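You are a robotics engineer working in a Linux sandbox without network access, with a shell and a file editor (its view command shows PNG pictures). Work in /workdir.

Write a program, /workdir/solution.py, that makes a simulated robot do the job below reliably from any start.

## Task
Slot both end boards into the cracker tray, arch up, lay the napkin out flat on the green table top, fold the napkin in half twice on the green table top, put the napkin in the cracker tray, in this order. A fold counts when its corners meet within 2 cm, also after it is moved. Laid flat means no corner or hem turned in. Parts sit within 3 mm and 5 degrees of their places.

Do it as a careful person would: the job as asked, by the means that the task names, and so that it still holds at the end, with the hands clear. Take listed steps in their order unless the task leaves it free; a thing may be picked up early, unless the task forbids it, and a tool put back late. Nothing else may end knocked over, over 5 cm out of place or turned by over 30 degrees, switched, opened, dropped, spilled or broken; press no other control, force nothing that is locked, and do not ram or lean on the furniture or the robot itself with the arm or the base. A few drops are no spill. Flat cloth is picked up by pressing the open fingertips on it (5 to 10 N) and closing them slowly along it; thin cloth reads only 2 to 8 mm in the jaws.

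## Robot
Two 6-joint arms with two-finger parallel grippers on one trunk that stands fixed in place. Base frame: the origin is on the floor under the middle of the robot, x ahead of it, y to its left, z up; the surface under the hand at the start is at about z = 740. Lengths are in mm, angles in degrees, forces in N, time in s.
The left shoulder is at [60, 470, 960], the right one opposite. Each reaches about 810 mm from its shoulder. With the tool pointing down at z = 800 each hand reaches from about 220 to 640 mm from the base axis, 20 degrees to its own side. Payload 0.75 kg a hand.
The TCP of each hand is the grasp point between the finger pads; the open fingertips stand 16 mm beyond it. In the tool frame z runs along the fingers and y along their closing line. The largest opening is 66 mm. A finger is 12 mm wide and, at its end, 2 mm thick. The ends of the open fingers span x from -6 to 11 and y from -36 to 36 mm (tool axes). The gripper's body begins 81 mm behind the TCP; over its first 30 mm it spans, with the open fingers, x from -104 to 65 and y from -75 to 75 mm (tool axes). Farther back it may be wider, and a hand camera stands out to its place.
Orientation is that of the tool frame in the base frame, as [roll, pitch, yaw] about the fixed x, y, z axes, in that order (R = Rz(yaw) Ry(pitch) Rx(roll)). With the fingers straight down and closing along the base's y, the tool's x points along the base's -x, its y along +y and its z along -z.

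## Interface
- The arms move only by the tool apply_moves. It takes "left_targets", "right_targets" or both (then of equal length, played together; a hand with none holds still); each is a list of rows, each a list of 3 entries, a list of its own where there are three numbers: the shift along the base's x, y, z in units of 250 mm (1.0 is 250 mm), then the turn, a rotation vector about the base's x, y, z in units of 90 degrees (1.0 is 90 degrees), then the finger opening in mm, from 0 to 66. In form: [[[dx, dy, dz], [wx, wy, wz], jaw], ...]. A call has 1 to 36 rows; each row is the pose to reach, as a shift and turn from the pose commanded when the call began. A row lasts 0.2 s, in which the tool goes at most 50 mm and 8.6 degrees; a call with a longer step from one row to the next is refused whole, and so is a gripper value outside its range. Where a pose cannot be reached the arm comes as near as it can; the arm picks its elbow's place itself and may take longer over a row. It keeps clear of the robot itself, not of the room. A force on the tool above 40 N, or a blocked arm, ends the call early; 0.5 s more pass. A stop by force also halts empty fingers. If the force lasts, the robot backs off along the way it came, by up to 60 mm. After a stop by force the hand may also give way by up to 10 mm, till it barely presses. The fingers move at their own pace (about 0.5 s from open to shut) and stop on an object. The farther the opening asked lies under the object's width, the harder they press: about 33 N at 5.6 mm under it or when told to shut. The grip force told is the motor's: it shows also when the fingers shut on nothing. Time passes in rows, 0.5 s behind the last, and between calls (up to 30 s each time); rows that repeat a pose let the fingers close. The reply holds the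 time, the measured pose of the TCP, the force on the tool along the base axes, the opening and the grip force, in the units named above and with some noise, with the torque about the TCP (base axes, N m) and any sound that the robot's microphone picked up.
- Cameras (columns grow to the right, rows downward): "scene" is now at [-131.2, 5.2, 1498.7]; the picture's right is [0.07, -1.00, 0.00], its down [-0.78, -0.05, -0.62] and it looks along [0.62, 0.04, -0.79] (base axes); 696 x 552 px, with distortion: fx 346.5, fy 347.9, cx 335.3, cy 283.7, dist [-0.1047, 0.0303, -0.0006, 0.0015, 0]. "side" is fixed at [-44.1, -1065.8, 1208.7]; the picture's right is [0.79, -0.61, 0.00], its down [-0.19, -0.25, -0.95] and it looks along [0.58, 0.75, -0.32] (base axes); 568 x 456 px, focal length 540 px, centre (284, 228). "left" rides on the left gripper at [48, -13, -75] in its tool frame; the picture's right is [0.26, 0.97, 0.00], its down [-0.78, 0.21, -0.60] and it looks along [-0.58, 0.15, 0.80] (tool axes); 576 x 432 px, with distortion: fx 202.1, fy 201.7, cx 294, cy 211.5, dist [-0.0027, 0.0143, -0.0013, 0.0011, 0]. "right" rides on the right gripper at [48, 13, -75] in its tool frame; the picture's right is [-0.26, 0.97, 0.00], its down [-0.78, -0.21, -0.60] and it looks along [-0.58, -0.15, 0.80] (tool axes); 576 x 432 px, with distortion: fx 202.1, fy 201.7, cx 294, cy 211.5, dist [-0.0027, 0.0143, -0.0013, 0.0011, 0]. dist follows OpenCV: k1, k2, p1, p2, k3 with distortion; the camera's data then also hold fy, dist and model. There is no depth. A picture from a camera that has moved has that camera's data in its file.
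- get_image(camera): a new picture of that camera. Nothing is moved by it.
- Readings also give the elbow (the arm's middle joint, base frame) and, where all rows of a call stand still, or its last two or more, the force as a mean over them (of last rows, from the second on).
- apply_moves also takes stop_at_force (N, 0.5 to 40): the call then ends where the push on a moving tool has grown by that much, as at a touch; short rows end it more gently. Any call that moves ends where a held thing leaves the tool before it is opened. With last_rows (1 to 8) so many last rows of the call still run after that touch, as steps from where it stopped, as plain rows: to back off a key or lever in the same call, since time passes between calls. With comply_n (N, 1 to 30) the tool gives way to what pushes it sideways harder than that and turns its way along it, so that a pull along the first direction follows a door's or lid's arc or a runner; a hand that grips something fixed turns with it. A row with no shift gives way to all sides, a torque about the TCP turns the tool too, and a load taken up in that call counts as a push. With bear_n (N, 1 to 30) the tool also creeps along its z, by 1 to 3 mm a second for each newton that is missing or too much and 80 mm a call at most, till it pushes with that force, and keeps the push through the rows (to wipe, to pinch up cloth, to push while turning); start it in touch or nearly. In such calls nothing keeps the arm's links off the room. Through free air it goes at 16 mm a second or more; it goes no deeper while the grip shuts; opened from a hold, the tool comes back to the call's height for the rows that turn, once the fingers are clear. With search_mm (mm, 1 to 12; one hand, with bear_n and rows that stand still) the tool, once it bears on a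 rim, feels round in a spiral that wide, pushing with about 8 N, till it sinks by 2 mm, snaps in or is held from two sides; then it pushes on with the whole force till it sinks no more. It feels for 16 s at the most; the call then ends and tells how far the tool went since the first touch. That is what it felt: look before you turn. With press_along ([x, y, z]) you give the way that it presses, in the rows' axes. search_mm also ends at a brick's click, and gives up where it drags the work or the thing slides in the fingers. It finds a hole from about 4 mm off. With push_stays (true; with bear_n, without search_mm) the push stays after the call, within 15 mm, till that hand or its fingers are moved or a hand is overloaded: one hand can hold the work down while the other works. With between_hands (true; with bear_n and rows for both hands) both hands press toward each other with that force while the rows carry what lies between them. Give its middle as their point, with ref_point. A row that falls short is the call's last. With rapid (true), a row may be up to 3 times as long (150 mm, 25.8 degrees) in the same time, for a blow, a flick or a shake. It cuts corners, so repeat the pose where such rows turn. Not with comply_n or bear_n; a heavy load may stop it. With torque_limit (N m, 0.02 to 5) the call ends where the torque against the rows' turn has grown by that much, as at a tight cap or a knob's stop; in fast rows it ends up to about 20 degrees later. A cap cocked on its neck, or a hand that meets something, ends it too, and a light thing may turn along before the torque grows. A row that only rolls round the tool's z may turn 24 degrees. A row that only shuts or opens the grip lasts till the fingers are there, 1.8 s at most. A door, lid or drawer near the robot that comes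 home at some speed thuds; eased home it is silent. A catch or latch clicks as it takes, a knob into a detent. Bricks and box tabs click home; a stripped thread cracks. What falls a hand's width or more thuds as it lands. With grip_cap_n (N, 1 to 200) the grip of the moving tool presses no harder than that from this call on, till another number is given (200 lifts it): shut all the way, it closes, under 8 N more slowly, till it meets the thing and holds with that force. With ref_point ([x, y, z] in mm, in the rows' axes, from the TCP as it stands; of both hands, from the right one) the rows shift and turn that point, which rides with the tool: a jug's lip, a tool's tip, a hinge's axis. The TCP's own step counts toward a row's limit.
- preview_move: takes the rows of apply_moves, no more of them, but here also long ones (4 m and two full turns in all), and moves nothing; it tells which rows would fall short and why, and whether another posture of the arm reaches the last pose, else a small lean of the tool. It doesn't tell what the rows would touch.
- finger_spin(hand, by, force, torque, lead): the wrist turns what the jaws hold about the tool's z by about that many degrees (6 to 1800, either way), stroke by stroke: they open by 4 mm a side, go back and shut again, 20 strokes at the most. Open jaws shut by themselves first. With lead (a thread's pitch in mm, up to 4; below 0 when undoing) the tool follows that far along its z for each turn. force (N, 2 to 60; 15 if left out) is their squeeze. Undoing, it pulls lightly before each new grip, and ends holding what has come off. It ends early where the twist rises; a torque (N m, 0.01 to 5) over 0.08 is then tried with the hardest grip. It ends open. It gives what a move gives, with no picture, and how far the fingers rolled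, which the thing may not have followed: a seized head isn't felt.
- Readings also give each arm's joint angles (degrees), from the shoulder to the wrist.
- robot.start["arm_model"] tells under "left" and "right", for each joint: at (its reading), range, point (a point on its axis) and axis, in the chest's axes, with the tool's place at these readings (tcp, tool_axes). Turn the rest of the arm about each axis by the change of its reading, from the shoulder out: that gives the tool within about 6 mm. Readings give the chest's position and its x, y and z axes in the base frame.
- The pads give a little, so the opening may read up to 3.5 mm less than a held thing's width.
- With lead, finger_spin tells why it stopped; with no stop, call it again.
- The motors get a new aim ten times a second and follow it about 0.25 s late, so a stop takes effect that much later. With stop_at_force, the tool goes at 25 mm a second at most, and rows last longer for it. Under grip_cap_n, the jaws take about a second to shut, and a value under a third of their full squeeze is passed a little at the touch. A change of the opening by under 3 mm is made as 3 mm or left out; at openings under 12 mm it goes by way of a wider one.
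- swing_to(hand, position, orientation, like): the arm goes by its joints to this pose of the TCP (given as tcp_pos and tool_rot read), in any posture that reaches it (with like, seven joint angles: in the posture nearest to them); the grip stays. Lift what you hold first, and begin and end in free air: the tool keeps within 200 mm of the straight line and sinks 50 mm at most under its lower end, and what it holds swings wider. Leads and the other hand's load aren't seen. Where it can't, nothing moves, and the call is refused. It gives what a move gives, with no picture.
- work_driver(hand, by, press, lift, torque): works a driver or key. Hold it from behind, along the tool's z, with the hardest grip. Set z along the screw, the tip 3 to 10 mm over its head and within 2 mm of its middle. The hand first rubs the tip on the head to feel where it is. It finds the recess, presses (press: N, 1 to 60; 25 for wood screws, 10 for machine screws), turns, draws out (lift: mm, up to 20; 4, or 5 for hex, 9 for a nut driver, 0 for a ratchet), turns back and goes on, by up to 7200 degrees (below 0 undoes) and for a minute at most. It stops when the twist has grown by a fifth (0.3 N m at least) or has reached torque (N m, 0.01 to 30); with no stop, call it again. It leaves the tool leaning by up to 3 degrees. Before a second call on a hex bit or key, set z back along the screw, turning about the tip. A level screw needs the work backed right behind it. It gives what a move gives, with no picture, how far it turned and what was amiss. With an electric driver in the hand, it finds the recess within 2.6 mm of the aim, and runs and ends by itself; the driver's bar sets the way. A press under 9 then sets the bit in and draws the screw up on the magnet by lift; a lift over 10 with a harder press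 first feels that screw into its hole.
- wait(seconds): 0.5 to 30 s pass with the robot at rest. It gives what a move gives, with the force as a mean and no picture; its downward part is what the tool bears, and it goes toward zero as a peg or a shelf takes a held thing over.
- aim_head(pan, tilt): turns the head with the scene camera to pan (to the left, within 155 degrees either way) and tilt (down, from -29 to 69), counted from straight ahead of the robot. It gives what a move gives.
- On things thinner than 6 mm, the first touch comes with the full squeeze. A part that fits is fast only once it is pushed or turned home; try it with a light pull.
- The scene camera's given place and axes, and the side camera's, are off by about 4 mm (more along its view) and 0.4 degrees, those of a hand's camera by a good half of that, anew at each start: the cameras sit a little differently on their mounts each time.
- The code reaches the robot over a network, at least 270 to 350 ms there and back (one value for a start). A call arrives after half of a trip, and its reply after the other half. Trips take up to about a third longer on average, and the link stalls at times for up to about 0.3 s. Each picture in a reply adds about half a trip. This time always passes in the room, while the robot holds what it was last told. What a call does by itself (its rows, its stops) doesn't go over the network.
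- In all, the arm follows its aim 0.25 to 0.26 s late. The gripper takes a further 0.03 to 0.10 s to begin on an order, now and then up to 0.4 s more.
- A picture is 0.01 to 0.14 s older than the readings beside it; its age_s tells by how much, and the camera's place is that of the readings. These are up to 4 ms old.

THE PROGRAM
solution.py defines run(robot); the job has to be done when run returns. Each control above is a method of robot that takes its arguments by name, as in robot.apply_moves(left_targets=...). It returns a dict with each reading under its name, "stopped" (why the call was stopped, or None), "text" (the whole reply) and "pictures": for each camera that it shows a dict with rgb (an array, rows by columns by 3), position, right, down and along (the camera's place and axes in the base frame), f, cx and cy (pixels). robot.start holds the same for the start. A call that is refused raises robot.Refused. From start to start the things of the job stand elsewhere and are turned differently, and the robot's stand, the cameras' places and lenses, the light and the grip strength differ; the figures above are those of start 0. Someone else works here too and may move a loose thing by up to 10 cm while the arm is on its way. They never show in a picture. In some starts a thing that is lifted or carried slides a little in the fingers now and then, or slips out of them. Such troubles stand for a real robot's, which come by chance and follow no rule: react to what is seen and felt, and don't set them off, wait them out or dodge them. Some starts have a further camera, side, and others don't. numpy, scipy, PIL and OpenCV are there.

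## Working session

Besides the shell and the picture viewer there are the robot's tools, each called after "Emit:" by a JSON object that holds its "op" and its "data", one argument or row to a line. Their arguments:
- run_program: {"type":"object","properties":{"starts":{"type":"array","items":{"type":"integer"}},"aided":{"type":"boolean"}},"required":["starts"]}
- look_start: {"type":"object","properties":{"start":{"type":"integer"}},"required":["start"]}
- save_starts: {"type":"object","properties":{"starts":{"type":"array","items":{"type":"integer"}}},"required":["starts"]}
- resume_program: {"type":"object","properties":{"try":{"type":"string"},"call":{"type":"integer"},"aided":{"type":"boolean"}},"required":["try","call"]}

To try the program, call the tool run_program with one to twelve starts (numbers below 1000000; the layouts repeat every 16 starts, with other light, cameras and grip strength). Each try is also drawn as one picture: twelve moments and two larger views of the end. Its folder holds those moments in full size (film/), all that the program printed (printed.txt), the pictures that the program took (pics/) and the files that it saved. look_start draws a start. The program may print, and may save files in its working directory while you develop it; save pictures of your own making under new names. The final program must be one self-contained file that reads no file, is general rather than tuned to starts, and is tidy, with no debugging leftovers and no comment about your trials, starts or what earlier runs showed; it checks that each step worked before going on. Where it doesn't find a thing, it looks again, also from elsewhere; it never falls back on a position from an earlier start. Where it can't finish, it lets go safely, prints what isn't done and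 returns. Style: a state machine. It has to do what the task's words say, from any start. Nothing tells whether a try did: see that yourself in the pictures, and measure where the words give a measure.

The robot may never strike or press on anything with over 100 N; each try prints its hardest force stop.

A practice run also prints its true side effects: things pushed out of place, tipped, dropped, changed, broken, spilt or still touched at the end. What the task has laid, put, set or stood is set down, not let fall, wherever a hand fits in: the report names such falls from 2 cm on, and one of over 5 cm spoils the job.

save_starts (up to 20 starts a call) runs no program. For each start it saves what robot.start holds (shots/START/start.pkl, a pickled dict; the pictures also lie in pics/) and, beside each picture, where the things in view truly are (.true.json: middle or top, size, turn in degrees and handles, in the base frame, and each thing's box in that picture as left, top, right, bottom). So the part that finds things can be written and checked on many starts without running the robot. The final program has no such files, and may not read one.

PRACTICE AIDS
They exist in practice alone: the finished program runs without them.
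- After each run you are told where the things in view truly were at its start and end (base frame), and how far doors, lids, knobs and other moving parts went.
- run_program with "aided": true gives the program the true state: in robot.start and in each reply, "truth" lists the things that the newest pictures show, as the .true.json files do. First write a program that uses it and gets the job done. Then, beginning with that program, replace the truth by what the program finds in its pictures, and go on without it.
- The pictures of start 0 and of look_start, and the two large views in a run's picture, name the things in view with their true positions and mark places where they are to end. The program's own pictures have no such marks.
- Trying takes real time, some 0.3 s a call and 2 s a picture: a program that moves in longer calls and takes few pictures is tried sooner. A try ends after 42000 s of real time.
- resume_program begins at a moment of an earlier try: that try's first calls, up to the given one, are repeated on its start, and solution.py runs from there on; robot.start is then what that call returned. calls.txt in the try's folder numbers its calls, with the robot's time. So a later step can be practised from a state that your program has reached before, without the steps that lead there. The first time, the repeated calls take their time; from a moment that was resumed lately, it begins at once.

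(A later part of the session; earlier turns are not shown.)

```bash
cd /workdir && cat src/h_plans.py
```

```text
# ---------------------------------------------------------------- plans for the napkin

CORNER_INSET, HEM_INSET, CREASE_AHEAD, BITE_DEPTH, PIN_INSET = 15.0, 13.0, 15.0, 23.0, 32.0
WHOLE_HANG, HALF_HANG, WHOLE_SPAN = 290.0, 155.0, 298.0
DRAW_GAP, HEM_DRAW, HEM_LEAD, OVERHANG, WELL_SPREAD = 36.0, 40.0, 35.0, 68.0, 0.6
HALF_DIAGONAL, GATHER_DEPTH = SIDE / 4 * math.sqrt(2), 7.0

# The longest turn of the fingertips on the folded napkin, and the share of it that the cloth follows.
LONGEST_TWIST, TWIST_YIELD = 120.0, 0.72

# The second fold: degrees that the swung half has yet to go, and degrees by which its held part is raised about its diagonal.
SWING = ((90, 160), (90, 135), (90, 110), (85, 90), (70, 80), (55, 70), (40, 60), (28, 48), (18, 42), (8, 40), (6, 26),
         (4, 16), (3, 10))
SWING_LAG = 5.0


class Lay:
    """A way to lay down cloth that hangs from the hands: they come down while they draw it along the table."""

    def __init__(self, end, line, way, run, over_edge=False):
        self.end, self.line, self.way, self.run = np.array([end[0], end[1], TABLE_Z]), line, way, run
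        self.over_edge = over_edge
        self.across, self.travel = heading(line), heading(line + 90 * way)

    def rectangle(self, width, length):
        """Points round the patch of table that reaches back from the hands' last place."""
        u, v = np.meshgrid(np.linspace(-length, 0, 13), np.linspace(-width / 2, width / 2, 13))
        rim = (np.abs(v) == width / 2) | (u == 0) | (u == -length)
        return self.end + u[rim, None] * self.travel + v[rim, None] * self.across

    def descent(self, length, low):
        """Marks (way still to go, height) for the point between the hands, from hanging free to this low one."""
        first, second = np.array([[self.run, length + 12], [self.run - 45, length - 18]])
        return [first, second, (second + low) / 2, low]

    def fold_course(self):
        return self.places(self.descent(HALF_HANG, (max(self.run - 1.3 * HALF_HANG - 30, 12), 15)) + [(0, 6)])

    def hem_course(self):
        """For cloth held near its leading end: the hands set it down short of its place and then draw it on."""
        short = HEM_LEAD + HEM_DRAW
        last = [(short - 20, 16), (HEM_LEAD, 12)] if self.over_edge else [(short, 3), (HEM_LEAD, 3)]
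        return self.places(self.descent(WHOLE_HANG, (short - 4, 20)) + last)

    def places(self, marks):
        return [self.end - back * self.travel + UP * height for back, height in marks]


class Pair:
    """Two hands that hold cloth between them, and how each is turned to the line from right to left."""

    def __init__(self, poses, ease=2.0):
        self.poses, self.ease = poses, ease
        left, right = (tip_of(T) for _, T in sorted(poses.items(), key=lambda item: item[0].name))
        self.middle, self.line, self.span = (left + right) / 2, bearing(left - right), np.linalg.norm((left - right)[:2])

    def station(self, middle, line=None):
        swing = 0.0 if line is None else wrap(line - self.line)
        half = heading(self.line + swing) * (self.span - self.ease) / 2
        return {arm: (middle + (half if arm.name == "left" else -half) + UP * arm.floor, tool_yaw(T) + swing)
                for arm, T in self.poses.items()}

    def outward(self, arm):
        return heading(self.line) * (1 if arm.name == "left" else -1)


def strain(lay, span, height, lead=0.0):
    """A cost that grows as the hands get toward the end of their reach in a lay."""
    cost = 0.0
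    for middle, easy in ((lay.end - lead * lay.travel, 640), (lay.end - lay.run * lay.travel, 770 - 0.15 * height)):
        for name, sign in (("left", 0.5), ("right", -0.5)):
            cost += (max(math.dist((middle + sign * span * lay.across)[:2], SHOULDER[name][:2]) - easy, 0) / 35) ** 2
    return cost


def lays(table, width, length, lines, ways, runs, overhang):
    """(cost, lay) of the lays that leave cloth of this size on the free table; overhang is the mm that cost 1."""
    ends = np.stack(np.meshgrid(np.arange(230, 700, 10.0), np.arange(-130, 300, 12.0), [0.0]), axis=-1).reshape(-1, 1, 3)
    front = max(table.near, NEAREST_TOUCH - 12)
    for line, way in itertools.product(lines, ways):
        shape = Lay((0, 0), line, way, 0)
        near, over = table.crowding(ends + shape.rectangle(width, length), 12, front + 8)
        costs = near / 6 + over / overhang + table.crowding(ends + shape.rectangle(width, 1), 0, front + 20)[1]
        swept = [table.crowding(ends + shape.rectangle(width, run), 4, PLATFORM_X + 22) for run in runs]
        swept = np.array([(near + over) / 10 + (max(runs) - run) / 35 for (near, over), run in zip(swept, runs)])
        costs = costs + swept.min(axis=0)
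        for k in np.flatnonzero(costs < costs.min() + 6):
            yield costs[k], Lay(ends[k, 0], line, way, runs[swept[:, k].argmin()])


def lay_paths(table, pair, lay, course, lift=True, twist=0.0):
    """Paths that take held cloth to the start of a lay's course and along it, or None."""
    top = np.array([pair.middle[0], pair.middle[1], course[0][2]])
    stations = [pair.station(pair.middle + UP * 30), pair.station(top)] if lift else []
    stations.append(pair.station((top + course[0]) / 2 + UP * 15, pair.line + wrap(lay.line - pair.line) / 2))
    return table.carry(pair.poses, stations + [pair.station(place, lay.line) for place in course], twist)


def best_lay(ranked, paths_of):
    """The best (lay, paths) of the first few (cost, lay) that are unlike each other, or None."""
    plans, tried = [], []
    for cost, lay in sorted(ranked, key=lambda item: item[0]):
        if len(tried) >= 30 or plans and (len(tried) >= 8 or min(plan[0] for plan in plans) < cost + 0.6):
            break
        if any(np.linalg.norm(lay.end - other.end) + 100 * np.linalg.norm(lay.travel - other.travel)
               + 0.7 * abs(lay.run - other.run) * lay.over_edge < 22 for other in tried):
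            continue
        tried.append(lay)
        paths = paths_of(lay)
        if paths:
            plans.append((cost + 0.7 * sum(askew(path[-1]) for path in paths.values()), lay, paths))
    return min(plans, key=lambda plan: plan[0])[1:] if plans else None


def free_middle(table):
    """The middle of the place where the napkin has most room to lie open within both arms' reach."""
    def cost(item):
        return item[0] + (np.linalg.norm(item[1].end - [400 + SIDE / 2, 50, TABLE_Z]) / 50) ** 2

    lay = min(lays(table, SIDE + 20, SIDE, [90], [-1], [SIDE], 6), key=cost)[1]
    return lay.end - SIDE / 2 * lay.travel


def openings(table, home, way, span, share):
    """(cost, lay) of the lays that spread the whole napkin, toward the robot (way 1) or away from it.

    Where there is room in front of the table, a whole hem that leads may also be left hanging over the edge, but only if
    so large a share of the napkin is spread that the rest lies on the table and holds it.
    """
    found = [(cost + (np.linalg.norm(lay.end - SIDE / 2 * lay.travel - home) / 45) ** 2 + ((lay.line - 90) / 25) ** 2, lay)
             for cost, lay in lays(table, SIDE + 10, SIDE, (70, 80, 90, 100, 110), [way], (360, 385, 410), 8)]
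    if way > 0 and span > WHOLE_SPAN - 33 and share > WELL_SPREAD and table.edge - OVERHANG > NEAREST_TOUCH - 10:
        found += [(3.5 + max(WHOLE_SPAN - span, 0) / 40 + abs(aside) / 12 + (385 - run) / 35,
                   Lay((table.edge - OVERHANG, home[1] + aside), 90, way, run, True)) for aside in (0, -24) for run in (385, 350)]
    return [(cost + strain(lay, span, WHOLE_HANG, HEM_LEAD), lay) for cost, lay in found]


def hem_first(table, paths, travel):
    """The paths of a hem course with the fingers pointing ahead while they come down, so that the hem lands ahead."""
    def pointing(arm, T):
        ahead = math.degrees(math.asin(T[:3, 2] @ travel))
        turned = (about_tips(T, np.cross(travel, UP) * max(lean - ahead, 0)) for lean in (26, 18, 10))
        return next((P for P in turned if arm.slack(P) > 3 and table.admits(P, 2)), T)

    return {arm: path[:-3] + [pointing(arm, T) for T in path[-3:-1]] + path[-2:] for arm, path in paths.items()}


def plan_opening(table, pair, home, way, share):
    """(lay, paths) that lay hanging cloth out open, in this way if it can be."""
    for way in (way, -way):
        plan = best_lay(openings(table, home, way, pair.span, share),
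                        lambda lay: lay_paths(table, pair, lay, lay.hem_course(), lift=False, twist=36))
        if plan:
            return plan[0], hem_first(table, plan[1], plan[0].travel)
    raise Setback("there is no room to lay the napkin out")


def plan_lift(table, pair, home):
    """Paths that lift held cloth off the table, with the hands side by side over its free middle; or None."""
    top = np.array([min(home[0], 420), min(home[1], 90), TABLE_Z + SIDE + 30])
    swing = wrap(90 - pair.line)
    return table.carry(pair.poses, [pair.station(pair.middle + UP * 30)] + [
        pair.station(pair.middle + (top - pair.middle) * [part ** 2, part ** 2, part], pair.line + swing * part ** 2)
        for part in (0.45, 0.75, 1.0)])


def plan_setting_down(table, holding, home):
    """Paths that lift held cloth clear of the tray and trail it down onto the table's free middle."""
    middle = np.mean([arm.tip for arm in holding], axis=0)
    top = np.array([middle[0], middle[1], max(middle[2], TABLE_Z + 300)])
    ways = [np.array([1.0, 0, 0]), np.array([0, -1.0, 0])][::1 if middle[1] > home[1] - 160 else -1]
    for way, reach in itertools.product(ways, (1.0, 0.5, 0.0)):
        places = [home + way * ahead * reach + UP * height for ahead, height in ((90, top[2] - TABLE_Z), (-10, 150), (-110, 10))]
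        paths = table.carry({arm: arm.pose for arm in holding}, [
            {arm: (arm.tip + place - middle, tool_yaw(arm.pose)) for arm in holding} for place in [top] + places])
        if paths:
            return paths
    return {arm: arm.nearest(shifted(arm.pose, UP * (TABLE_Z + LOW_THINGS + 10 - middle[2]))) for arm in holding}


def edge_grasps(table, cloth, arms, a, b, margin):
    """(cost, poses) to pinch the cloth at both ends of a stretch of its outline, for either order of the hands."""
    ends, found = [], []
    for tip, along in ((a, unit(b - a)), (b, unit(a - b))):
        spots = [(cloth.spot(tip, bearing(along) + 90 + skew, PINCH_GAP, margin), skew) for skew in (0, -15, 15, -30, 30, -50, 50)]
        ends.append((tip, along, [(spot, skew) for spot, skew in spots if spot is not None]))
    for order in (ends, ends[::-1]):
        if order[0][1][1] < 0.3:
            found.append(best_together({arm: [
                (0.5 * cost + (abs(skew) / 25) ** 1.5 + max(np.linalg.norm(spot - tip) - 44, 0) / 10, T) for spot, skew in spots
                for cost, T in table.stances(arm, spot, bearing(along) + 90 + skew)]
                for arm, (tip, along, spots) in zip(arms, order)}, PINCH_GAP))
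    return [grasp for grasp in found if grasp and Pair(grasp[1]).span > 110]


def plan_hang(table, edges, cloth, arms, home, margin):
    """(cost, poses, way to lay) for the best of these edges to lift the napkin by; or None."""
    lay_cost = {way: min(cost for cost, _ in openings(table, home, way, WHOLE_SPAN, cloth.share)) for way in (1, -1)}
    plans = []
    for cost, a, b in edges[:8]:
        if plans and cost > min(plan[0] for plan in plans) - 0.3:
            break
        for effort, poses in edge_grasps(table, cloth, arms, a, b, margin):
            pair = Pair(poses)
            way = 1 if np.cross(b - a, UP) @ heading(pair.line + 90) > 0 else -1
            if plan_lift(table, pair, home):
                plans.append((cost + 0.4 * effort + 0.15 * (lay_cost[way] - min(lay_cost.values())) + 0.7 * (way < 0), poses, way))
    return min(plans, key=lambda plan: plan[0], default=None)


def plan_peel(table, cloth, arm, side):
    """(pose, path) to pinch the napkin's tip on this side and carry it over the rest, to the table's free left part; or None."""
    tip, end = cloth.outline[np.argmax(cloth.outline @ side)], np.array([table.near + 110, 380, TABLE_Z + 10])
    spots = [(along, cloth.spot(tip, along, PINCH_GAP, 13)) for along in range(0, 180, 30)]
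    grasps = [(cost + np.linalg.norm(spot - tip) / 10, T) for along, spot in spots if spot is not None
              for cost, T in table.stances(arm, spot, along)]
    for _, T in sorted(grasps, key=lambda grasp: grasp[0])[:6]:
        path = table.carry({arm: T}, [{arm: (tip_of(T) + part * (end - tip_of(T)) + UP * height, tool_yaw(T))}
                                      for part, height in ((0.03, 30), (0.25, 200), (0.55, 230), (0.8, 90), (1, 0))])
        if path:
            return {arm: T}, path
    return None


def plan_drag(table, cloth, arms, goal):
    """{arm: path} for a stroke that slides the napkin toward a goal by its foremost part; or None."""
    shift, options = goal - cloth.middle, []
    inner = cloth.points[table.chart.value(cloth.depth, cloth.points) > 16]
    for arm, ahead in itertools.product(arms, (200, 50, 0) if len(inner) else ()):
        start = inner[np.linalg.norm(inner - cloth.middle - ahead * unit(shift), axis=1).argmin()]
        for part in (1.0, 0.8, 0.6):
            found = table.strokes(arm, np.linspace(start, start + part * shift, 3))
            options += [(cost + 10 * (1 - part) + (200 - ahead) / 150, {arm: path}) for cost, path in found]
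            if found:
                break
    return min(options, key=lambda option: option[0])[1] if options else None


def resting_place(table, arms, home):
    """The corners of the best place for the open napkin: on the free table as far as that has room, and handy for folding."""
    places = []
    for dx, dy, yaw in itertools.product(range(-24, 41, 4), range(-48, 49, 12), (0, -3, 3, -6, 6)):
        corners = home + [dx, dy, 0] + (SIDE / 2 + 3) * np.array([[-1, -1, 0], [1, -1, 0], [1, 1, 0], [-1, 1, 0]]) @ rot_z(yaw).T
        near, over = table.crowding(np.linspace(corners, np.roll(corners, -1, axis=0), 40).reshape(-1, 3), 14, table.near + 26)
        reach = max(math.dist(corners[:2, :2].mean(axis=0), SHOULDER["right"][:2]) - 560, 0)
        places.append((near / 3 + 3 * max(near - 12, 0) + (over / 9) ** 2 + reach / 15 + (dx / 40) ** 2 + (dy / 50) ** 2 + abs(yaw) / 5, corners))
    places = [(cost, fold_grasp(table, arms, (corners[[0, 2]] + corners[[1, 3]]) / 2 + [8, 0, 0]), corners)
              for cost, corners in sorted(places, key=lambda place: place[0])[:20]]
    return min(places, key=lambda place: place[0] + (0.3 * place[1][0] if place[1] else 10))[2]


def pair_strokes(table, arms, courses, spin=0.0):
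    """Paths for the left and the right fingertips through a series of pairs of points; or None."""
    choice = best_together({arm: table.strokes(arm, courses[:, k], spin) for k, arm in enumerate(arms)}, STROKE_GAP)
    return choice and choice[1]


def plan_turn(table, cloth, arms, end, spin):
    """Strokes that turn the napkin counter-clockwise by this angle while its middle goes to this place; or None."""
    start = cloth.middle

    def courses(points, bulge):
        return np.array([start + part * (end - start) + np.multiply(bulge, math.sin(math.pi * part))
                         + (points - start) @ rot_z(part * spin).T for part in np.linspace(0, 1, 7)])

    options = []
    for bulge in itertools.product(range(-100, 21, 20), range(-20, 101, 20), [0]):
        near, over = table.crowding(courses(cloth.outline[::4], bulge)[1:-1].reshape(-1, 3), 10, table.near)
        options.append((near + (over / 45) ** 2 + np.linalg.norm(bulge) / 50, bulge))
    for line, (cost, bulge), part in itertools.product((90, 72, 55), sorted(options)[:6], (0.8, 0.68, 0.56, 0.44)):
        across = heading(line - spin / 2)
        extent = np.percentile((cloth.points - start) @ across, [100, 0])
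        grips = [cloth.spot(start + part * reach * across, 0, 0, 16) for reach in extent]
        strokes = cost < 22 and all(grip is not None for grip in grips) and pair_strokes(table, arms, courses(grips, bulge), spin)
        if strokes:
            return strokes
    return None


def plan_swivel(table, cloth, arms, home, a, b):
    """Strokes that bring this edge of the napkin to where both hands can take it, toward the robot if that is the nearer way."""
    facing = bearing(np.cross(b - a, UP))
    spin = -facing if abs(facing) < 55 else wrap(180 - facing)
    for part in (0.8, 0.55):
        x, y, _ = min(home + (np.array([a, b]) - cloth.middle) @ rot_z(part * spin).T - SHOULDER["right"], key=lambda end: end[1])
        beyond = x - math.sqrt(max(565 ** 2 - max(y - 120, 0) ** 2, 400 ** 2))
        strokes = plan_turn(table, cloth, arms, home - [np.clip(beyond, 0, 110), 0, 0], part * spin)
        if strokes:
            return strokes
    return None


def plan_shove(table, cloth, arms, rest):
    """Strokes that stretch the napkin sideways and push it toward the robot until its near part hangs over the edge; or None."""
    far = table.edge + SIDE - np.clip(2 * cloth.tuck + 30, 80, 110)
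    sides = np.array([unit(cloth.corners[3] - cloth.corners[2]), unit(cloth.corners[0] - cloth.corners[1])])
    for back, inset in itertools.product((0, 25, 50), (42, 60)):
        x = max(NEAREST_TOUCH + 4, table.edge + 22, table.near + 8) + back
        starts = cloth.corners[[2, 1]] + (far - x) * sides + np.outer([inset, -inset], cloth.normals[RIGHT_HEM])
        ends = [[x, rest[:, 1].mean() + side * (SIDE / 2 + 5 - inset), TABLE_Z] for side in (1, -1)]
        strokes = pair_strokes(table, arms, np.linspace(starts, ends, 3))
        if strokes:
            return strokes
    return None


def plan_draw_back(table, cloth, corners, rest):
    """Strokes that draw the napkin to its resting place, each hand as near to a far corner as it reaches; or None."""
    options = {arm: [] for arm in corners}
    for (arm, k), back, inward in itertools.product(corners.items(), range(0, 201, 40), (0, 50, 100)):
        side = 2 * k - 3
        start = cloth.spot(cloth.peaks[k] - [back, side * inward, 0], 0, 0, 16)
        if start is not None and len(options[arm]) < 40:
            course = np.linspace(start, start + rest[k] - cloth.corners[k] + [0, 2 * side, 0], 3)
            options[arm] += [(cost + (back + inward) / 20, path) for cost, path in table.strokes(arm, course)]
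    choice = best_together(options, STROKE_GAP)
    return choice and choice[1]


def plan_smoothing(table, arms, corner, outward):
    """(arm, first pose, last pose) for fingertips that pass from inside the napkin to the tip of this corner; or None."""
    options = [(cost, arm, *path) for arm in arms for cost, path in table.strokes(arm, corner - np.outer([44, 11], outward))]
    return min(options, key=lambda option: option[0])[1:] if options else None


def fold_grasp(table, arms, ends):
    """The best (cost, poses) to pinch a line across the napkin near both ends, with wrist roll to spare in the left hand."""
    left_end, right_end = sorted(ends, key=lambda end: -end[1])
    inward, options = unit(right_end - left_end), {}
    for arm, end, sign in zip(arms, (left_end, right_end), (1, -1)):
        options[arm] = [(cost + (skew / 15) ** 2, T) for skew in (0, -12, 12, -24, 24, -36, 36) for cost, T in table.stances(
            arm, end + sign * inward * (HEM_INSET + PINCH_GAP / 2 * math.sin(math.radians(abs(skew)))), bearing(inward) + 90 + skew)
            if sign < 0 or T[:3, 0] @ inward > 0]
    return best_together(options, PINCH_GAP)


def swing_path(table, arm, T, other_end, travel):
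    """The path, or None, on which a hand swings its end of a crease round by way of the hems onto the other end.

    The half that goes along turns over on its diagonal. It is kept up toward the end, or it would drag the lying half.
    """
    centre = np.r_[((tip_of(T) + other_end) / 2 + CREASE_AHEAD * travel)[:2], TABLE_Z]
    home = (other_end - centre) * [1, 1, 0]
    sweep = wrap(bearing(home) - bearing(tip_of(T) - centre))
    lever = unit(travel + unit((other_end - tip_of(T)) * [1, 1, 0]))
    stations = []
    for to_go, raised in SWING:
        part, (cosine, sine, _) = 1 - to_go / 180, heading(raised)
        spoke = home * (1 - 0.02 * min(1, 4 * math.sin(math.pi * part))) + (home @ lever) * (lever * (cosine - 1) + UP * sine)
        turned = 180 * np.sign(sweep) * part + wrap(bearing(spoke) - bearing(home))
        stations.append({arm: (centre + rot_z(sweep * (part - 1)) @ spoke + UP * arm.floor, tool_yaw(T) + turned)})
    return table.carry({arm: T}, stations)


def tray_distance(tray, points):
    """How far points lie from the tray's outline."""
    return np.linalg.norm(np.maximum(np.abs(apply(inverse(tray), points)[..., :2]) - [125, 128], 0), axis=-1)


def plan_fold(table, arms, corners, tray):
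    """(grasp poses, lay, paths) that halve the napkin with the hems far, where the left hand can halve it again."""
    left, right = arms
    middles = (corners + np.roll(corners, -1, axis=0)) / 2

    def handiness(lay):
        near_end = lay.end - lay.across * pair.span / 2
        centre = lay.end - lay.across * SIDE / 4 - lay.travel * (SIDE / 4 - CREASE_AHEAD)
        corner = np.array([max(centre[0], table.near + HALF_DIAGONAL + 10), centre[1] - HALF_DIAGONAL, TABLE_Z])
        gap = tray_distance(tray, corner) - 55
        return (max(gap / 70, -gap / 12) ** 2 + ((corner[0] - centre[0]) / 30) ** 2 + ((lay.line - 90) / 15) ** 2
                + (max(math.dist(near_end[:2], SHOULDER["left"][:2]) - 570, 0) / 14) ** 2
                + (max(math.dist(corner[:2], SHOULDER["right"][:2]) - 560, 0) / 40) ** 2
                + (wrap(lay.line - pair.line) / 50) ** 2 + strain(lay, pair.span, HALF_HANG))

    def paths_of(lay):
        paths = lay_paths(table, pair, lay, lay.fold_course())
        return paths and swing_path(table, left, paths[left][-1], tip_of(paths[right][-1]), lay.travel) and paths

    grasps = filter(None, (fold_grasp(table, arms, middles[[k, k + 2]]) for k in (0, 1)))
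    for _, poses in sorted(grasps, key=lambda grasp: grasp[0] + abs(wrap(Pair(grasp[1]).line - 90)) / 20):
        pair = Pair(poses, ease=0.0)
        plan = best_lay([(cost + handiness(lay), lay) for cost, lay in lays(
            table, pair.span + 30, HALF_HANG + 8, (80, 90, 100), [1], (200, 225), 1)], paths_of)
        if plan:
            return (poses, *plan)
    return None


class Haul:
    """The way of the folded napkin, drawn by one corner, over the tray's left side and along a diagonal of its floor."""

    def __init__(self, tray, centre):
        self.frame = pose(tray[:3, 3], rot_z(wrap(yaw_of(tray), 90) - 90))
        over_board = abs(self.frame[:3, 0] @ tray[:3, 1]) > 0.7
        self.rim = TRAY_FLOOR + BOARD_HEIGHT if over_board else WALL_TOP
        self.side = 1 if apply(inverse(self.frame), centre)[1] < 15 else -1
        self.direction = unit((self.place(-125, -52, 0) - centre) * [1, 1, 0])
        self.end = self.place(81, 79, TRAY_FLOOR)

    def place(self, inward, aside, height):
        return apply(self.frame, [inward, self.side * aside, height])

    @property
    def tail(self):
        """Where the opposite corner comes to lie, and the way it points."""
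        corner = self.place(-72, -62, TRAY_FLOOR)
        return corner, unit(corner - self.end)

    def path(self, arm, T):
        """Poses from this one on, or None. The hand stays above the rim until little of the napkin is left outside."""
        marks = [(-125, -52, self.rim + 42, 0, 0), (-60, -52, self.rim + 58, 8, 0), (0, -28, self.rim / 3 + 92, 30, 0),
                 (48, 28, 76, 44, 4), (76, 66, 42, 47, 8), (81, 79, TRAY_FLOOR + 4, 45, 10)]
        ahead, about = yaw_of(self.frame), 180 * (T[:3, 0] @ self.direction < 0)
        poses = [tip_pose(self.place(inward, aside, height + arm.floor), ahead + about + self.side * yaw, lean, ahead + self.side * yaw)
                 for inward, aside, height, yaw, lean in marks]
        poses = [arm.nearest(P) for P in [shifted(blend(T, poses[0], 0.5), UP * 10)] + poses]
        return poses if min(map(arm.slack, poses)) > 0 and arm.follows([T] + poses) else None


def plan_tidy(table, arm, corner, outward, spread):
    """(pose, opening) for fingertips on the tray's floor about the tips of the napkin's corner, clear of the rim; or None."""
    found, wanted = [], min(spread + 36, WIDE_GAP)
    for less, back, turn in itertools.product((0, 8, 16), (0, 6, 12, 20), (0, -15, 15, -30, 30)):
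        if found and min(option[0] for option in found) < less / 6 + back / 4 + abs(turn) / 15:
            continue
        stances = table.stances(arm, corner - outward * (GATHER_DEPTH + back), bearing(outward) + 90 + turn, wanted - less, TRAY_FLOOR)
        found += [(less / 6 + back / 4 + abs(turn) / 15 + cost / 4 + (T[:3, 0] @ outward < 0), T, wanted - less) for cost, T in stances]
    return min(found, key=lambda option: option[0])[1:] if found else None


def aim_at_tray(table, arms, centre, tray):
    """The way for the folded napkin's closed corner to point: to the tray, or as near that as lets the right hand take it."""
    toward = Haul(tray, centre).direction
    for off in (0, -8, 8, -16, 16, -24, 24):
        ways = (rot_z(off + error) @ toward for error in (-7, 7))
        if all(plan_bite(table, arms, centre, centre + HALF_DIAGONAL * way, way, tray) for way in ways):
            return rot_z(off) @ toward
    return toward


def plan_twist(table, arms, cloth, outward, tray):
    """(arm, first pose, last pose) for open fingertips that turn this corner of the folded napkin toward the tray; or None.

    They turn clockwise, which draws the top layer back from where the second fold has left it.
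    """
    centre, found = cloth.corners.mean(axis=0), []

    def cost(shift):
        toward = bearing(Haul(tray, centre + shift).direction)
        corners = centre + shift + HALF_DIAGONAL * np.array([heading(toward + 90 * k) for k in range(4)])
        gap = tray_distance(tray, corners[0]) - 50
        return (sum(table.crowding(corners, 8, table.near + 6)) / 5 + max(gap / 90, -gap / 8) ** 2 + (np.linalg.norm(shift) / 28) ** 2
                + (max(math.dist(corners[0, :2], SHOULDER["right"][:2]) - 600, 0) / 22) ** 2)

    shift = np.array(min(itertools.product(range(-30, 31, 6), range(-30, 31, 6), [0]), key=cost))
    angle = wrap(bearing(aim_at_tray(table, arms, centre + shift, tray)) - bearing(outward) + 120) - 120
    angle = max(angle / TWIST_YIELD, -LONGEST_TWIST)
    for arm, yaw, lean in itertools.product(arms, range(0, 360, 15), (0, 10, 20)):
        first, last = (touch_pose(centre + part * shift, yaw + part * angle, lean, None, WIDE_GAP) for part in (0, 1))
        slack = min(table.bears(arm, blend(first, last, part), WIDE_GAP) for part in (0, 0.5, 1))
        if slack > 0 and abs(arm.joints(first)[5] - arm.joints(last)[5]) < abs(angle) + 30:
            found.append((effort(arm, first, slack) + effort(arm, last, slack) + lean / 10, arm, first, last))
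    return min(found, key=lambda option: option[0])[1:] if found else None


def plan_ironing(table, arms, start, end, inward):
    """(arm, poses) for open fingertips that stand just inside a crease, one after the other along it; or None."""
    along, options = unit(end - start), []
    for arm in arms:
        stances = [table.stances(arm, point, bearing(along), WIDE_GAP)
                   for point in np.linspace(start + 42 * along, end - 38 * along, 3) + 11 * inward]
        for way in (inward, -inward):
            alike = [[(cost, T) for cost, T in found if T[:3, 0] @ way > 0] for found in stances]
            best = [min(found, key=lambda stance: stance[0]) for found in alike if found]
            if best:
                options.append((sum(cost - 10 for cost, _ in best), arm, [T for _, T in best]))
    return min(options, key=lambda option: option[0])[1:] if options else None


def plan_straddle(table, pinning, arm, corner, outward, suits=lambda T: True):
    """Poses for an arm's open fingertips on either side of the napkin's corner and the other's on the opposite one; or None."""
    stances = table.stances(arm, corner - outward * BITE_DEPTH, bearing(outward) + 90, WIDE_GAP)
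    pins = table.strokes(pinning, [corner - outward * (2 * HALF_DIAGONAL - PIN_INSET)])
    choice = best_together({pinning: [(cost, T) for cost, (T,) in pins],
                            arm: [(cost + 4 * (T[:3, 0] @ outward < 0), T) for cost, T in stances if suits(T)]}, WIDE_GAP)
    return choice and choice[1]


def plan_bite(table, arms, centre, corner, outward, tray):
    """Poses in which the left hand pins the folded napkin and the right takes this corner to draw it into the tray; or None."""
    return plan_straddle(table, *arms, corner, outward, lambda T: Haul(tray, centre).path(arms[1], T))
```

```bash
cd /workdir && cat dev/m1.py dev/m2.py; cat dev/trace.py; cat dev/e43.py; cat build.sh; cat dev/p.py; ls runs | tail -60 | tr '\n' ' '
```

```text
import glob,re,sys
for d in sorted(glob.glob('/workdir/runs/09[4-9]_*')+glob.glob('/workdir/runs/1[0-9][0-9]_*')):
    try: L=open(d+'/dev.txt').read().split('\n')
    except: continue
    s=int(d.split('start')[1])
    if s%16 not in (1,7): continue
    print('##',d.split('/')[-1],s%16)
    for i,l in enumerate(L):
        if '] lay end' in l and 'stretched' in ''.join(L[i-2:i]):
            span=re.search(r'span (\d+)',''.join(L[i-2:i])).group(1)
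            v=[x for x in L[:i] if 'VIEW' in x][-1]; c=[x for x in L[:i] if 'cloth [[' in x][-1]; e=[x for x in L[:i] if 'edges' in x][-1]
            nxt=[x for x in L[i:] if 'laid out' in x or 'SETBACK' in x][:1]
            # next spread view
            j=[k for k in range(i,len(L)) if '===== spread' in L[k]][:1]
            v2=[x for x in L[j[0]:] if 'VIEW' in x or 'SETBACK' in x][:1] if j else ['']
            o=lambda x:(re.search(r'open (\S+)',x) or [0,'--'])[1]
            print('  t%s'%l.split()[1][1:],'area',re.search(r'area (\S+)',c).group(1),'open',o(v),'edge',re.search(r'\((\S+),',e).group(1) if '(' in e else None,'span',span,re.search(r'end \[.*?\] line \d+ travel \[.*?\] run \d+',l).group(0),'->',o(nxt[0]) if nxt else '', '->',o(v2[0]) if v2 else '')
from v import *
def scene_at(run,call):
    """table, arms, tray at the last scene picture at or before this call"""
    d=glob.glob(f'/workdir/runs/{run}')[0]; L=load_log(d)
    k=max(i for i in range(call+1) if L[i][0]=='get_image' and L[i][1]['camera']=='scene')
    st=min((f for f in glob.glob(d+'/state_*.pkl') if int(f.split('_')[-1][:-4])>=k),key=lambda f:int(f.split('_')[-1][:-4]))
    g,shot=shot_at(L,k,st); S=pickle.load(open(st,'rb'))
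    g.left.floor,g.right.floor=S['floor']
    return Table(shot,S['tray']),(g.left,g.right),S['tray'],S,shot
if __name__=='__main__':
    table,arms,tray,S,shot=scene_at(sys.argv[1],int(sys.argv[2])); left,right=arms
    print(tray[:3,3],yaw_of(tray),table.near,table.edge)
    xs=range(int(sys.argv[3]),int(sys.argv[3])+91,15); ys=range(int(sys.argv[4]),int(sys.argv[4])+91,15)
    print('     ',*['%-17d'%y for y in ys])
    for x in xs:
        row=[]
        for y in ys:
            c=np.array([x,y,TABLE_Z]); s=''
            for off in (-15,0,15):
                o=rot_z(off)@Haul(tray,c).direction; C=c+HALF_DIAGONAL*o
                st=plan_straddle(table,left,right,C,o,lambda T:Haul(tray,c).path(right,T))
                s+='%2.0f'%math.degrees(math.acos(-st[right][2,2])) if st else ' -'
                s+='g' if plan_straddle(table,right,left,c-HALF_DIAGONAL*o,-o) else '-'
            o=Haul(tray,c).direction; C=c+HALF_DIAGONAL*o
            row.append('%s %3d %3d'%(s,tray_distance(tray,C),math.dist(C[:2],SHOULDER['right'][:2])))
        print(x,' ',*row,flush=True)
def safe(f,*a,**k):
    try: f(*a,**k)
    except Exception as e: note('HOOK FAILED',repr(e))
def wrapm(owner,name,after=None,before=None):
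    f=getattr(owner,name) if not isinstance(owner,dict) else owner[name]
    def g(*a,**k):
        if before: safe(before,*a,**k)
        try: r=f(*a,**k)
        except Setback as e:
            note('SETBACK in',name,e); raise
        if after: safe(after,r,*a,**k)
        return r
    if isinstance(owner,dict): owner[name]=g
    else: setattr(owner,name,g)
def tb():
    return [(t['name'][:5],t['centre'],t['yaw'],t['tilt']) for n in ('cracker tray','end board') for t in R.thing(n)]
def keepjob(J):
    d=dict(head=J.rig.head_error,arms={a.name:(a.offsets,a.mount,a.side,a.jaw) for a in (J.left,J.right)},floor=(J.left.floor,J.right.floor),
      tray=None if J.tray is None else J.tray[0].frame.world,extra=None if J.tray is None else J.tray[0].frame.world,grip=J.joiner.grip,
      vars={k:v for k,v in vars(J).items() if k not in('haul','rig','arms','left','right','joiner','hands','tray','table','cloth','plan')})
    try: pickle.dump(d,open('state_%d.pkl'%(len(R.log)-1),'wb'))
    except Exception as e: note('keep failed',e)
    R.save()
def restorejob(J,path):
    d=pickle.load(open(path,'rb')); restore(J.rig,path); vars(J).update(d.get('vars',{}))
    J.visits={**dict.fromkeys(STATES,0),**J.visits}; J.setbacks={**dict.fromkeys(STATES,0),**J.setbacks}
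    J.tray=tray_bodies(d['extra'],J.seated); J.joiner.grip=d.get('grip'); J.left.floor,J.right.floor=d.get('floor',(0,0))
def trace_states():
    for n in STATES:
        wrapm(Job,n,before=lambda J,n=n:(note('=====',n),keepjob(J)))
def watch_after(r,J,shots,free,others=()):
    held=[b for b in free if b.frame.parent is shots[0].hand]
    D=inverse(J.drift)@J.arm.pose
    note('watch',(r*100).round().tolist(),'drift',D[:3,3]-J.arm.pose[:3,3],turn_vector(J.drift[:3,:3].T))
    note('   fit',[(b.frame.world[:3,3].round(1).tolist(),round(yaw_of(b.frame.world),1)) for b in free],[b.frame.play.change for b in held],'true',tb())
wrapm(Joiner,'measure',watch_after)
wrapm(Joiner,'go',lambda r,J,path,**k:note('go err',(inverse(J.drift)@J.arm.pose)[:3,3]-path[-1][:3,3],turn_vector((inverse(J.drift)@J.arm.pose)[:3,:3]@path[-1][:3,:3].T),'F',J.arm.force,'gap',J.arm.gap))
wrapm(Joiner,'take',lambda r,J,*a:note('took gap',J.arm.gap,'F',J.arm.force,J.grip[:3,3],tb()))
wrapm(Joiner,'pull',lambda r,J,*a:note('pulled',tb()))
wrapm(Joiner,'lift',lambda r,J,*a:note('lifted',J.arm.gap,tb()))
wrapm(Joiner,'seat',lambda r,J,*a:note('seated',tb()))
wrapm(globals(),'plan_pull',lambda r,*a:note('plan pull',r[0][1,3],yaw_of(r[0])))
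wrapm(globals(),'calibrate',lambda r,rig,sc,views,t:note('calib',len(views),r[:3,3],yaw_of(r),rig.left.offsets,rig.right.offsets,tb()))
trace_states()
def nap():
    n=R.thing('napkin')
    return (n[0]['own_corners'],'top',n[0]['top_z'],'open',n[0]['lies_open']) if n else ('unseen',)
def naps():
    n=R.thing('napkin')
    if not n: return 'unseen'
    C=np.array(n[0]['own_corners']); D=spatial.distance.pdist(C)
    return ' '.join('(%d,%d,%d)'%(c[0],c[1],c[2]-740) for c in C)+' top %d open %.2f d %s'%(n[0]['top_z']-740,n[0]['lies_open'],np.sort(D).round().astype(int))
def st(arms): return ' '.join('%s tip %s F %s gap %.1f fl %.1f'%(a.name[0],a.tip.round(),a.force.round(),a.gap,a.floor) for a in arms)
def view_after(r,J):
    c=J.cloth; note('VIEW',naps(),'stowed',J.table.stowed is not None,'near',J.table.near)
    if c is not None: note('   cloth',c.corners[:,:2].round().astype(int).tolist(),'len',c.lengths.round(),'blunt',c.blunt.round(),'rag',c.ragged.round(),'area %.2f skew %.0f flaws %.1f'%(c.share,c.skew,c.flaws()))
wrapm(Job,'view_napkin',view_after)
wrapm(Hands,'pinch',lambda r,H,poses,*a:note('pinch',st(poses),naps()))
wrapm(Hands,'follow',lambda r,H,paths,*a,**k:note('follow',st(paths),naps()))
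wrapm(Hands,'release',lambda r,H,arms,*a,**k:note('released',naps()))
wrapm(Hands,'draw',lambda r,H,paths,*a,**k:note('drawn',naps()))
wrapm(Hands,'unpinch',lambda r,H,arms,*a,**k:note('unpinched',naps()))
wrapm(Hands,'stretch',lambda r,H,a,b:(note('stretched',st([a,b]),'span %.0f'%np.linalg.norm(a.tip-b.tip)),H.rig.look()))
def posenote(poses): return ' '.join('%s %s yaw %.0f lean %.0f%s'%(a.name[0],tip_of(T)[:2].round(),tool_yaw(T),math.degrees(math.acos(min(-T[2,2],1))),' askew'*bool(askew(T))) for a,T in poses.items())
wrapm(Hands,'take',before=lambda H,poses,*a,**k:note('take',posenote(poses)))
wrapm(Hands,'draw',before=lambda H,S:note('stroke',*['%s by %s'%(posenote({a:P[0]}),(tip_of(P[-1])-tip_of(P[0]))[:2].round()) for a,P in S.items()]))
def laynote(lay): return 'end %s line %d travel %s run %d'%(lay.end[:2],lay.line,lay.travel[:2],lay.run)
wrapm(globals(),'plan_opening',lambda r,t,p,h,way,*a:note('lay',laynote(r[0]),'FLIP' if r[0].way!=way else '',posenote({a:P[-1] for a,P in r[1].items()})))
wrapm(globals(),'plan_fold',lambda r,*a:note('lay',r and laynote(r[1])))
wrapm(Cloth,'edges',lambda r,*a:note('edges',[(round(float(c),1),a[:2].astype(int).tolist(),b[:2].astype(int).tolist()) for c,a,b in r[:3]]))
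wrapm(Job,'inspect',lambda r,J:note('END',naps(),tb()))
wrapm(Hands,'lay_out',lambda r,H,paths,*a:note('laid out',naps()))
wrapm(Hands,"bear",lambda r,H,rows,f,**k:note('  bear',f,*['%s tip %s tilt %.1f gap %.1f'%(a.name[0],a.tip.round(1),tilt_of(a.pose),a.gap) for a in rows],naps()[-22:]))
wrapm(globals(),'find_corner',lambda r,s,c,o:note('corner',c,'->',r,'out',o[:2]))
wrapm(Hands,'twist',lambda r,H,*a:note('twisted',naps()),before=lambda H,a,A,B:note('twist',posenote({a:A}),posenote({a:B})))
wrapm(Hands,"bite",lambda r,H,P,pin,arm,*a:H.rig.look(arm),before=lambda H,P,*a:note("bite",posenote(P)))
wrapm(Hands,'tips',lambda r,H,a,*k:note('sight',r[0][:2],'spread %.0f all %.0f'%r[1:],naps()))
wrapm(Hands,'straddle',lambda r,H,a,T,g,*o:note('straddled miss',(a.tip-g)[:2],naps()))
wrapm(Hands,"gather",before=lambda H,P,*a:note("gather",posenote(P)))
wrapm(Hands,'smooth',lambda r,H,*a:note('smoothed',naps()),before=lambda H,a,A,B:note('smooth',posenote({a:A}),posenote({a:B})))
wrapm(globals(),'plan_tidy',lambda r,t,a,c,o,s:note('plan_tidy',r and (posenote({a:r[0]}),r[1])))
wrapm(Job,'tidy',lambda r,J:note('END',naps(),tb()))
def bnote(T): 
    M=T@BOARD_MIDDLE; return '%s yaw %.0f tilt %.0f'%(M[:3,3].round(),yaw_of(M),math.degrees(math.acos(np.clip(M[2,2],-1,1))))
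wrapm(globals(),'spot_board',lambda r,*a:note('spot',r and bnote(r[0]),tb()))
wrapm(Joiner,'locate',lambda r,J,*a:note('located',bnote(r),tb()))
wrapm(Joiner,'close_on',lambda r,J,*a:note('closed gap',J.arm.gap,J.grip[:3,3],tb()),before=lambda J,b,o,g,*a:note('close on',posenote({J.arm:b[0].frame.world@g}),g[:3,3]))
wrapm(Joiner,'pass_on',lambda r,J:(note('passed',J.helper.gap,J.helper.force,J.arm.force),J.rig.look()))
wrapm(Joiner,'turn_upright',lambda r,J:note('upright',bnote(r),J.helper.gap))
wrapm(globals(),'plan_picking',lambda r,a,b,o,m:m==1.0 and note('plan_picking',r is not None))
wrapm(Hands,'iron',lambda r,H,*a:note('ironed',naps()),before=lambda H,a,P:note('iron',*[posenote({a:T}) for T in P]))
CAP=3000
def experiment(R):
    J=Job(R); J.deadline+=1e5; state='orient'; seq=''
    while state!='done':
        if time.time()-R.t0>CAP and state in("hang","drag","shove","turn","retrieve","peel"): seq+='$'; break
        seq+={'spread':'','check_fold':'','set_down':'!','shove':'i','smooth':'m','draw_back':'','stow':'T','fold':'F','fetch_board':'b','seat_board':'','orient':'','count_boards':'?','tidy':'y','inspect':'','tug':'u','turn_bias':'B','iron':'I'}.get(state,state[0])
        state=J.step(state)
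    keepjob(J); print(); print(seq,J.steps_done,naps()[-26:])
#!/bin/bash
# build.sh            -> final program;  build.sh dev/x.py ... -> with harness and experiment
cd /workdir
if [ $# -eq 0 ]; then cat src/[a-z]_*.py > solution.py; else cat src/[a-z]_*.py dev/harness.py "$@" > solution.py; fi
python3 -m py_compile solution.py && rm -rf __pycache__; wc -l solution.py
def sub(f,a,b,n=1):
    f='/workdir/src/'+f+('' if f.endswith('.py') else '.py')
    s=open(f).read(); assert s.count(a)>=1,(f,a); assert n!=1 or s.count(a)==1,(f,a,s.count(a)); open(f,'w').write(s.replace(a,b))
def between(f,a,b,new):
    f='/workdir/src/'+f+('' if f.endswith('.py') else '.py')
    s=open(f).read(); i=s.index(a); j=s.index(b,i) if b else len(s); open(f,'w').write(s[:i]+new+s[j:])
095_start108 095_start109 095_start110 095_start111 095_start112 095_start113 095_start114 095_start115 095_start116 095_start117 095_start118 095_start119 096_start120 096_start121 096_start122 096_start123 096_start124 096_start125 096_start126 096_start127 096_start128 096_start129 096_start130 096_start131 097_start132 097_start133 097_start134 097_start135 097_start136 097_start137 097_start138 097_start139 097_start140 097_start141 097_start142 097_start143 098_start1008 098_start1009 098_start1010 098_start1011 098_start1013 098_start1015 098_start1025 098_start1041 098_start1057 098_start1073 098_start1089 098_start1105 099_start1121 099_start1125 099_start1127 099_start1129 099_start1135 099_start1137 099_start1153 099_start1169 099_start1185 099_start1201 099_start1217 099_start1233 
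```

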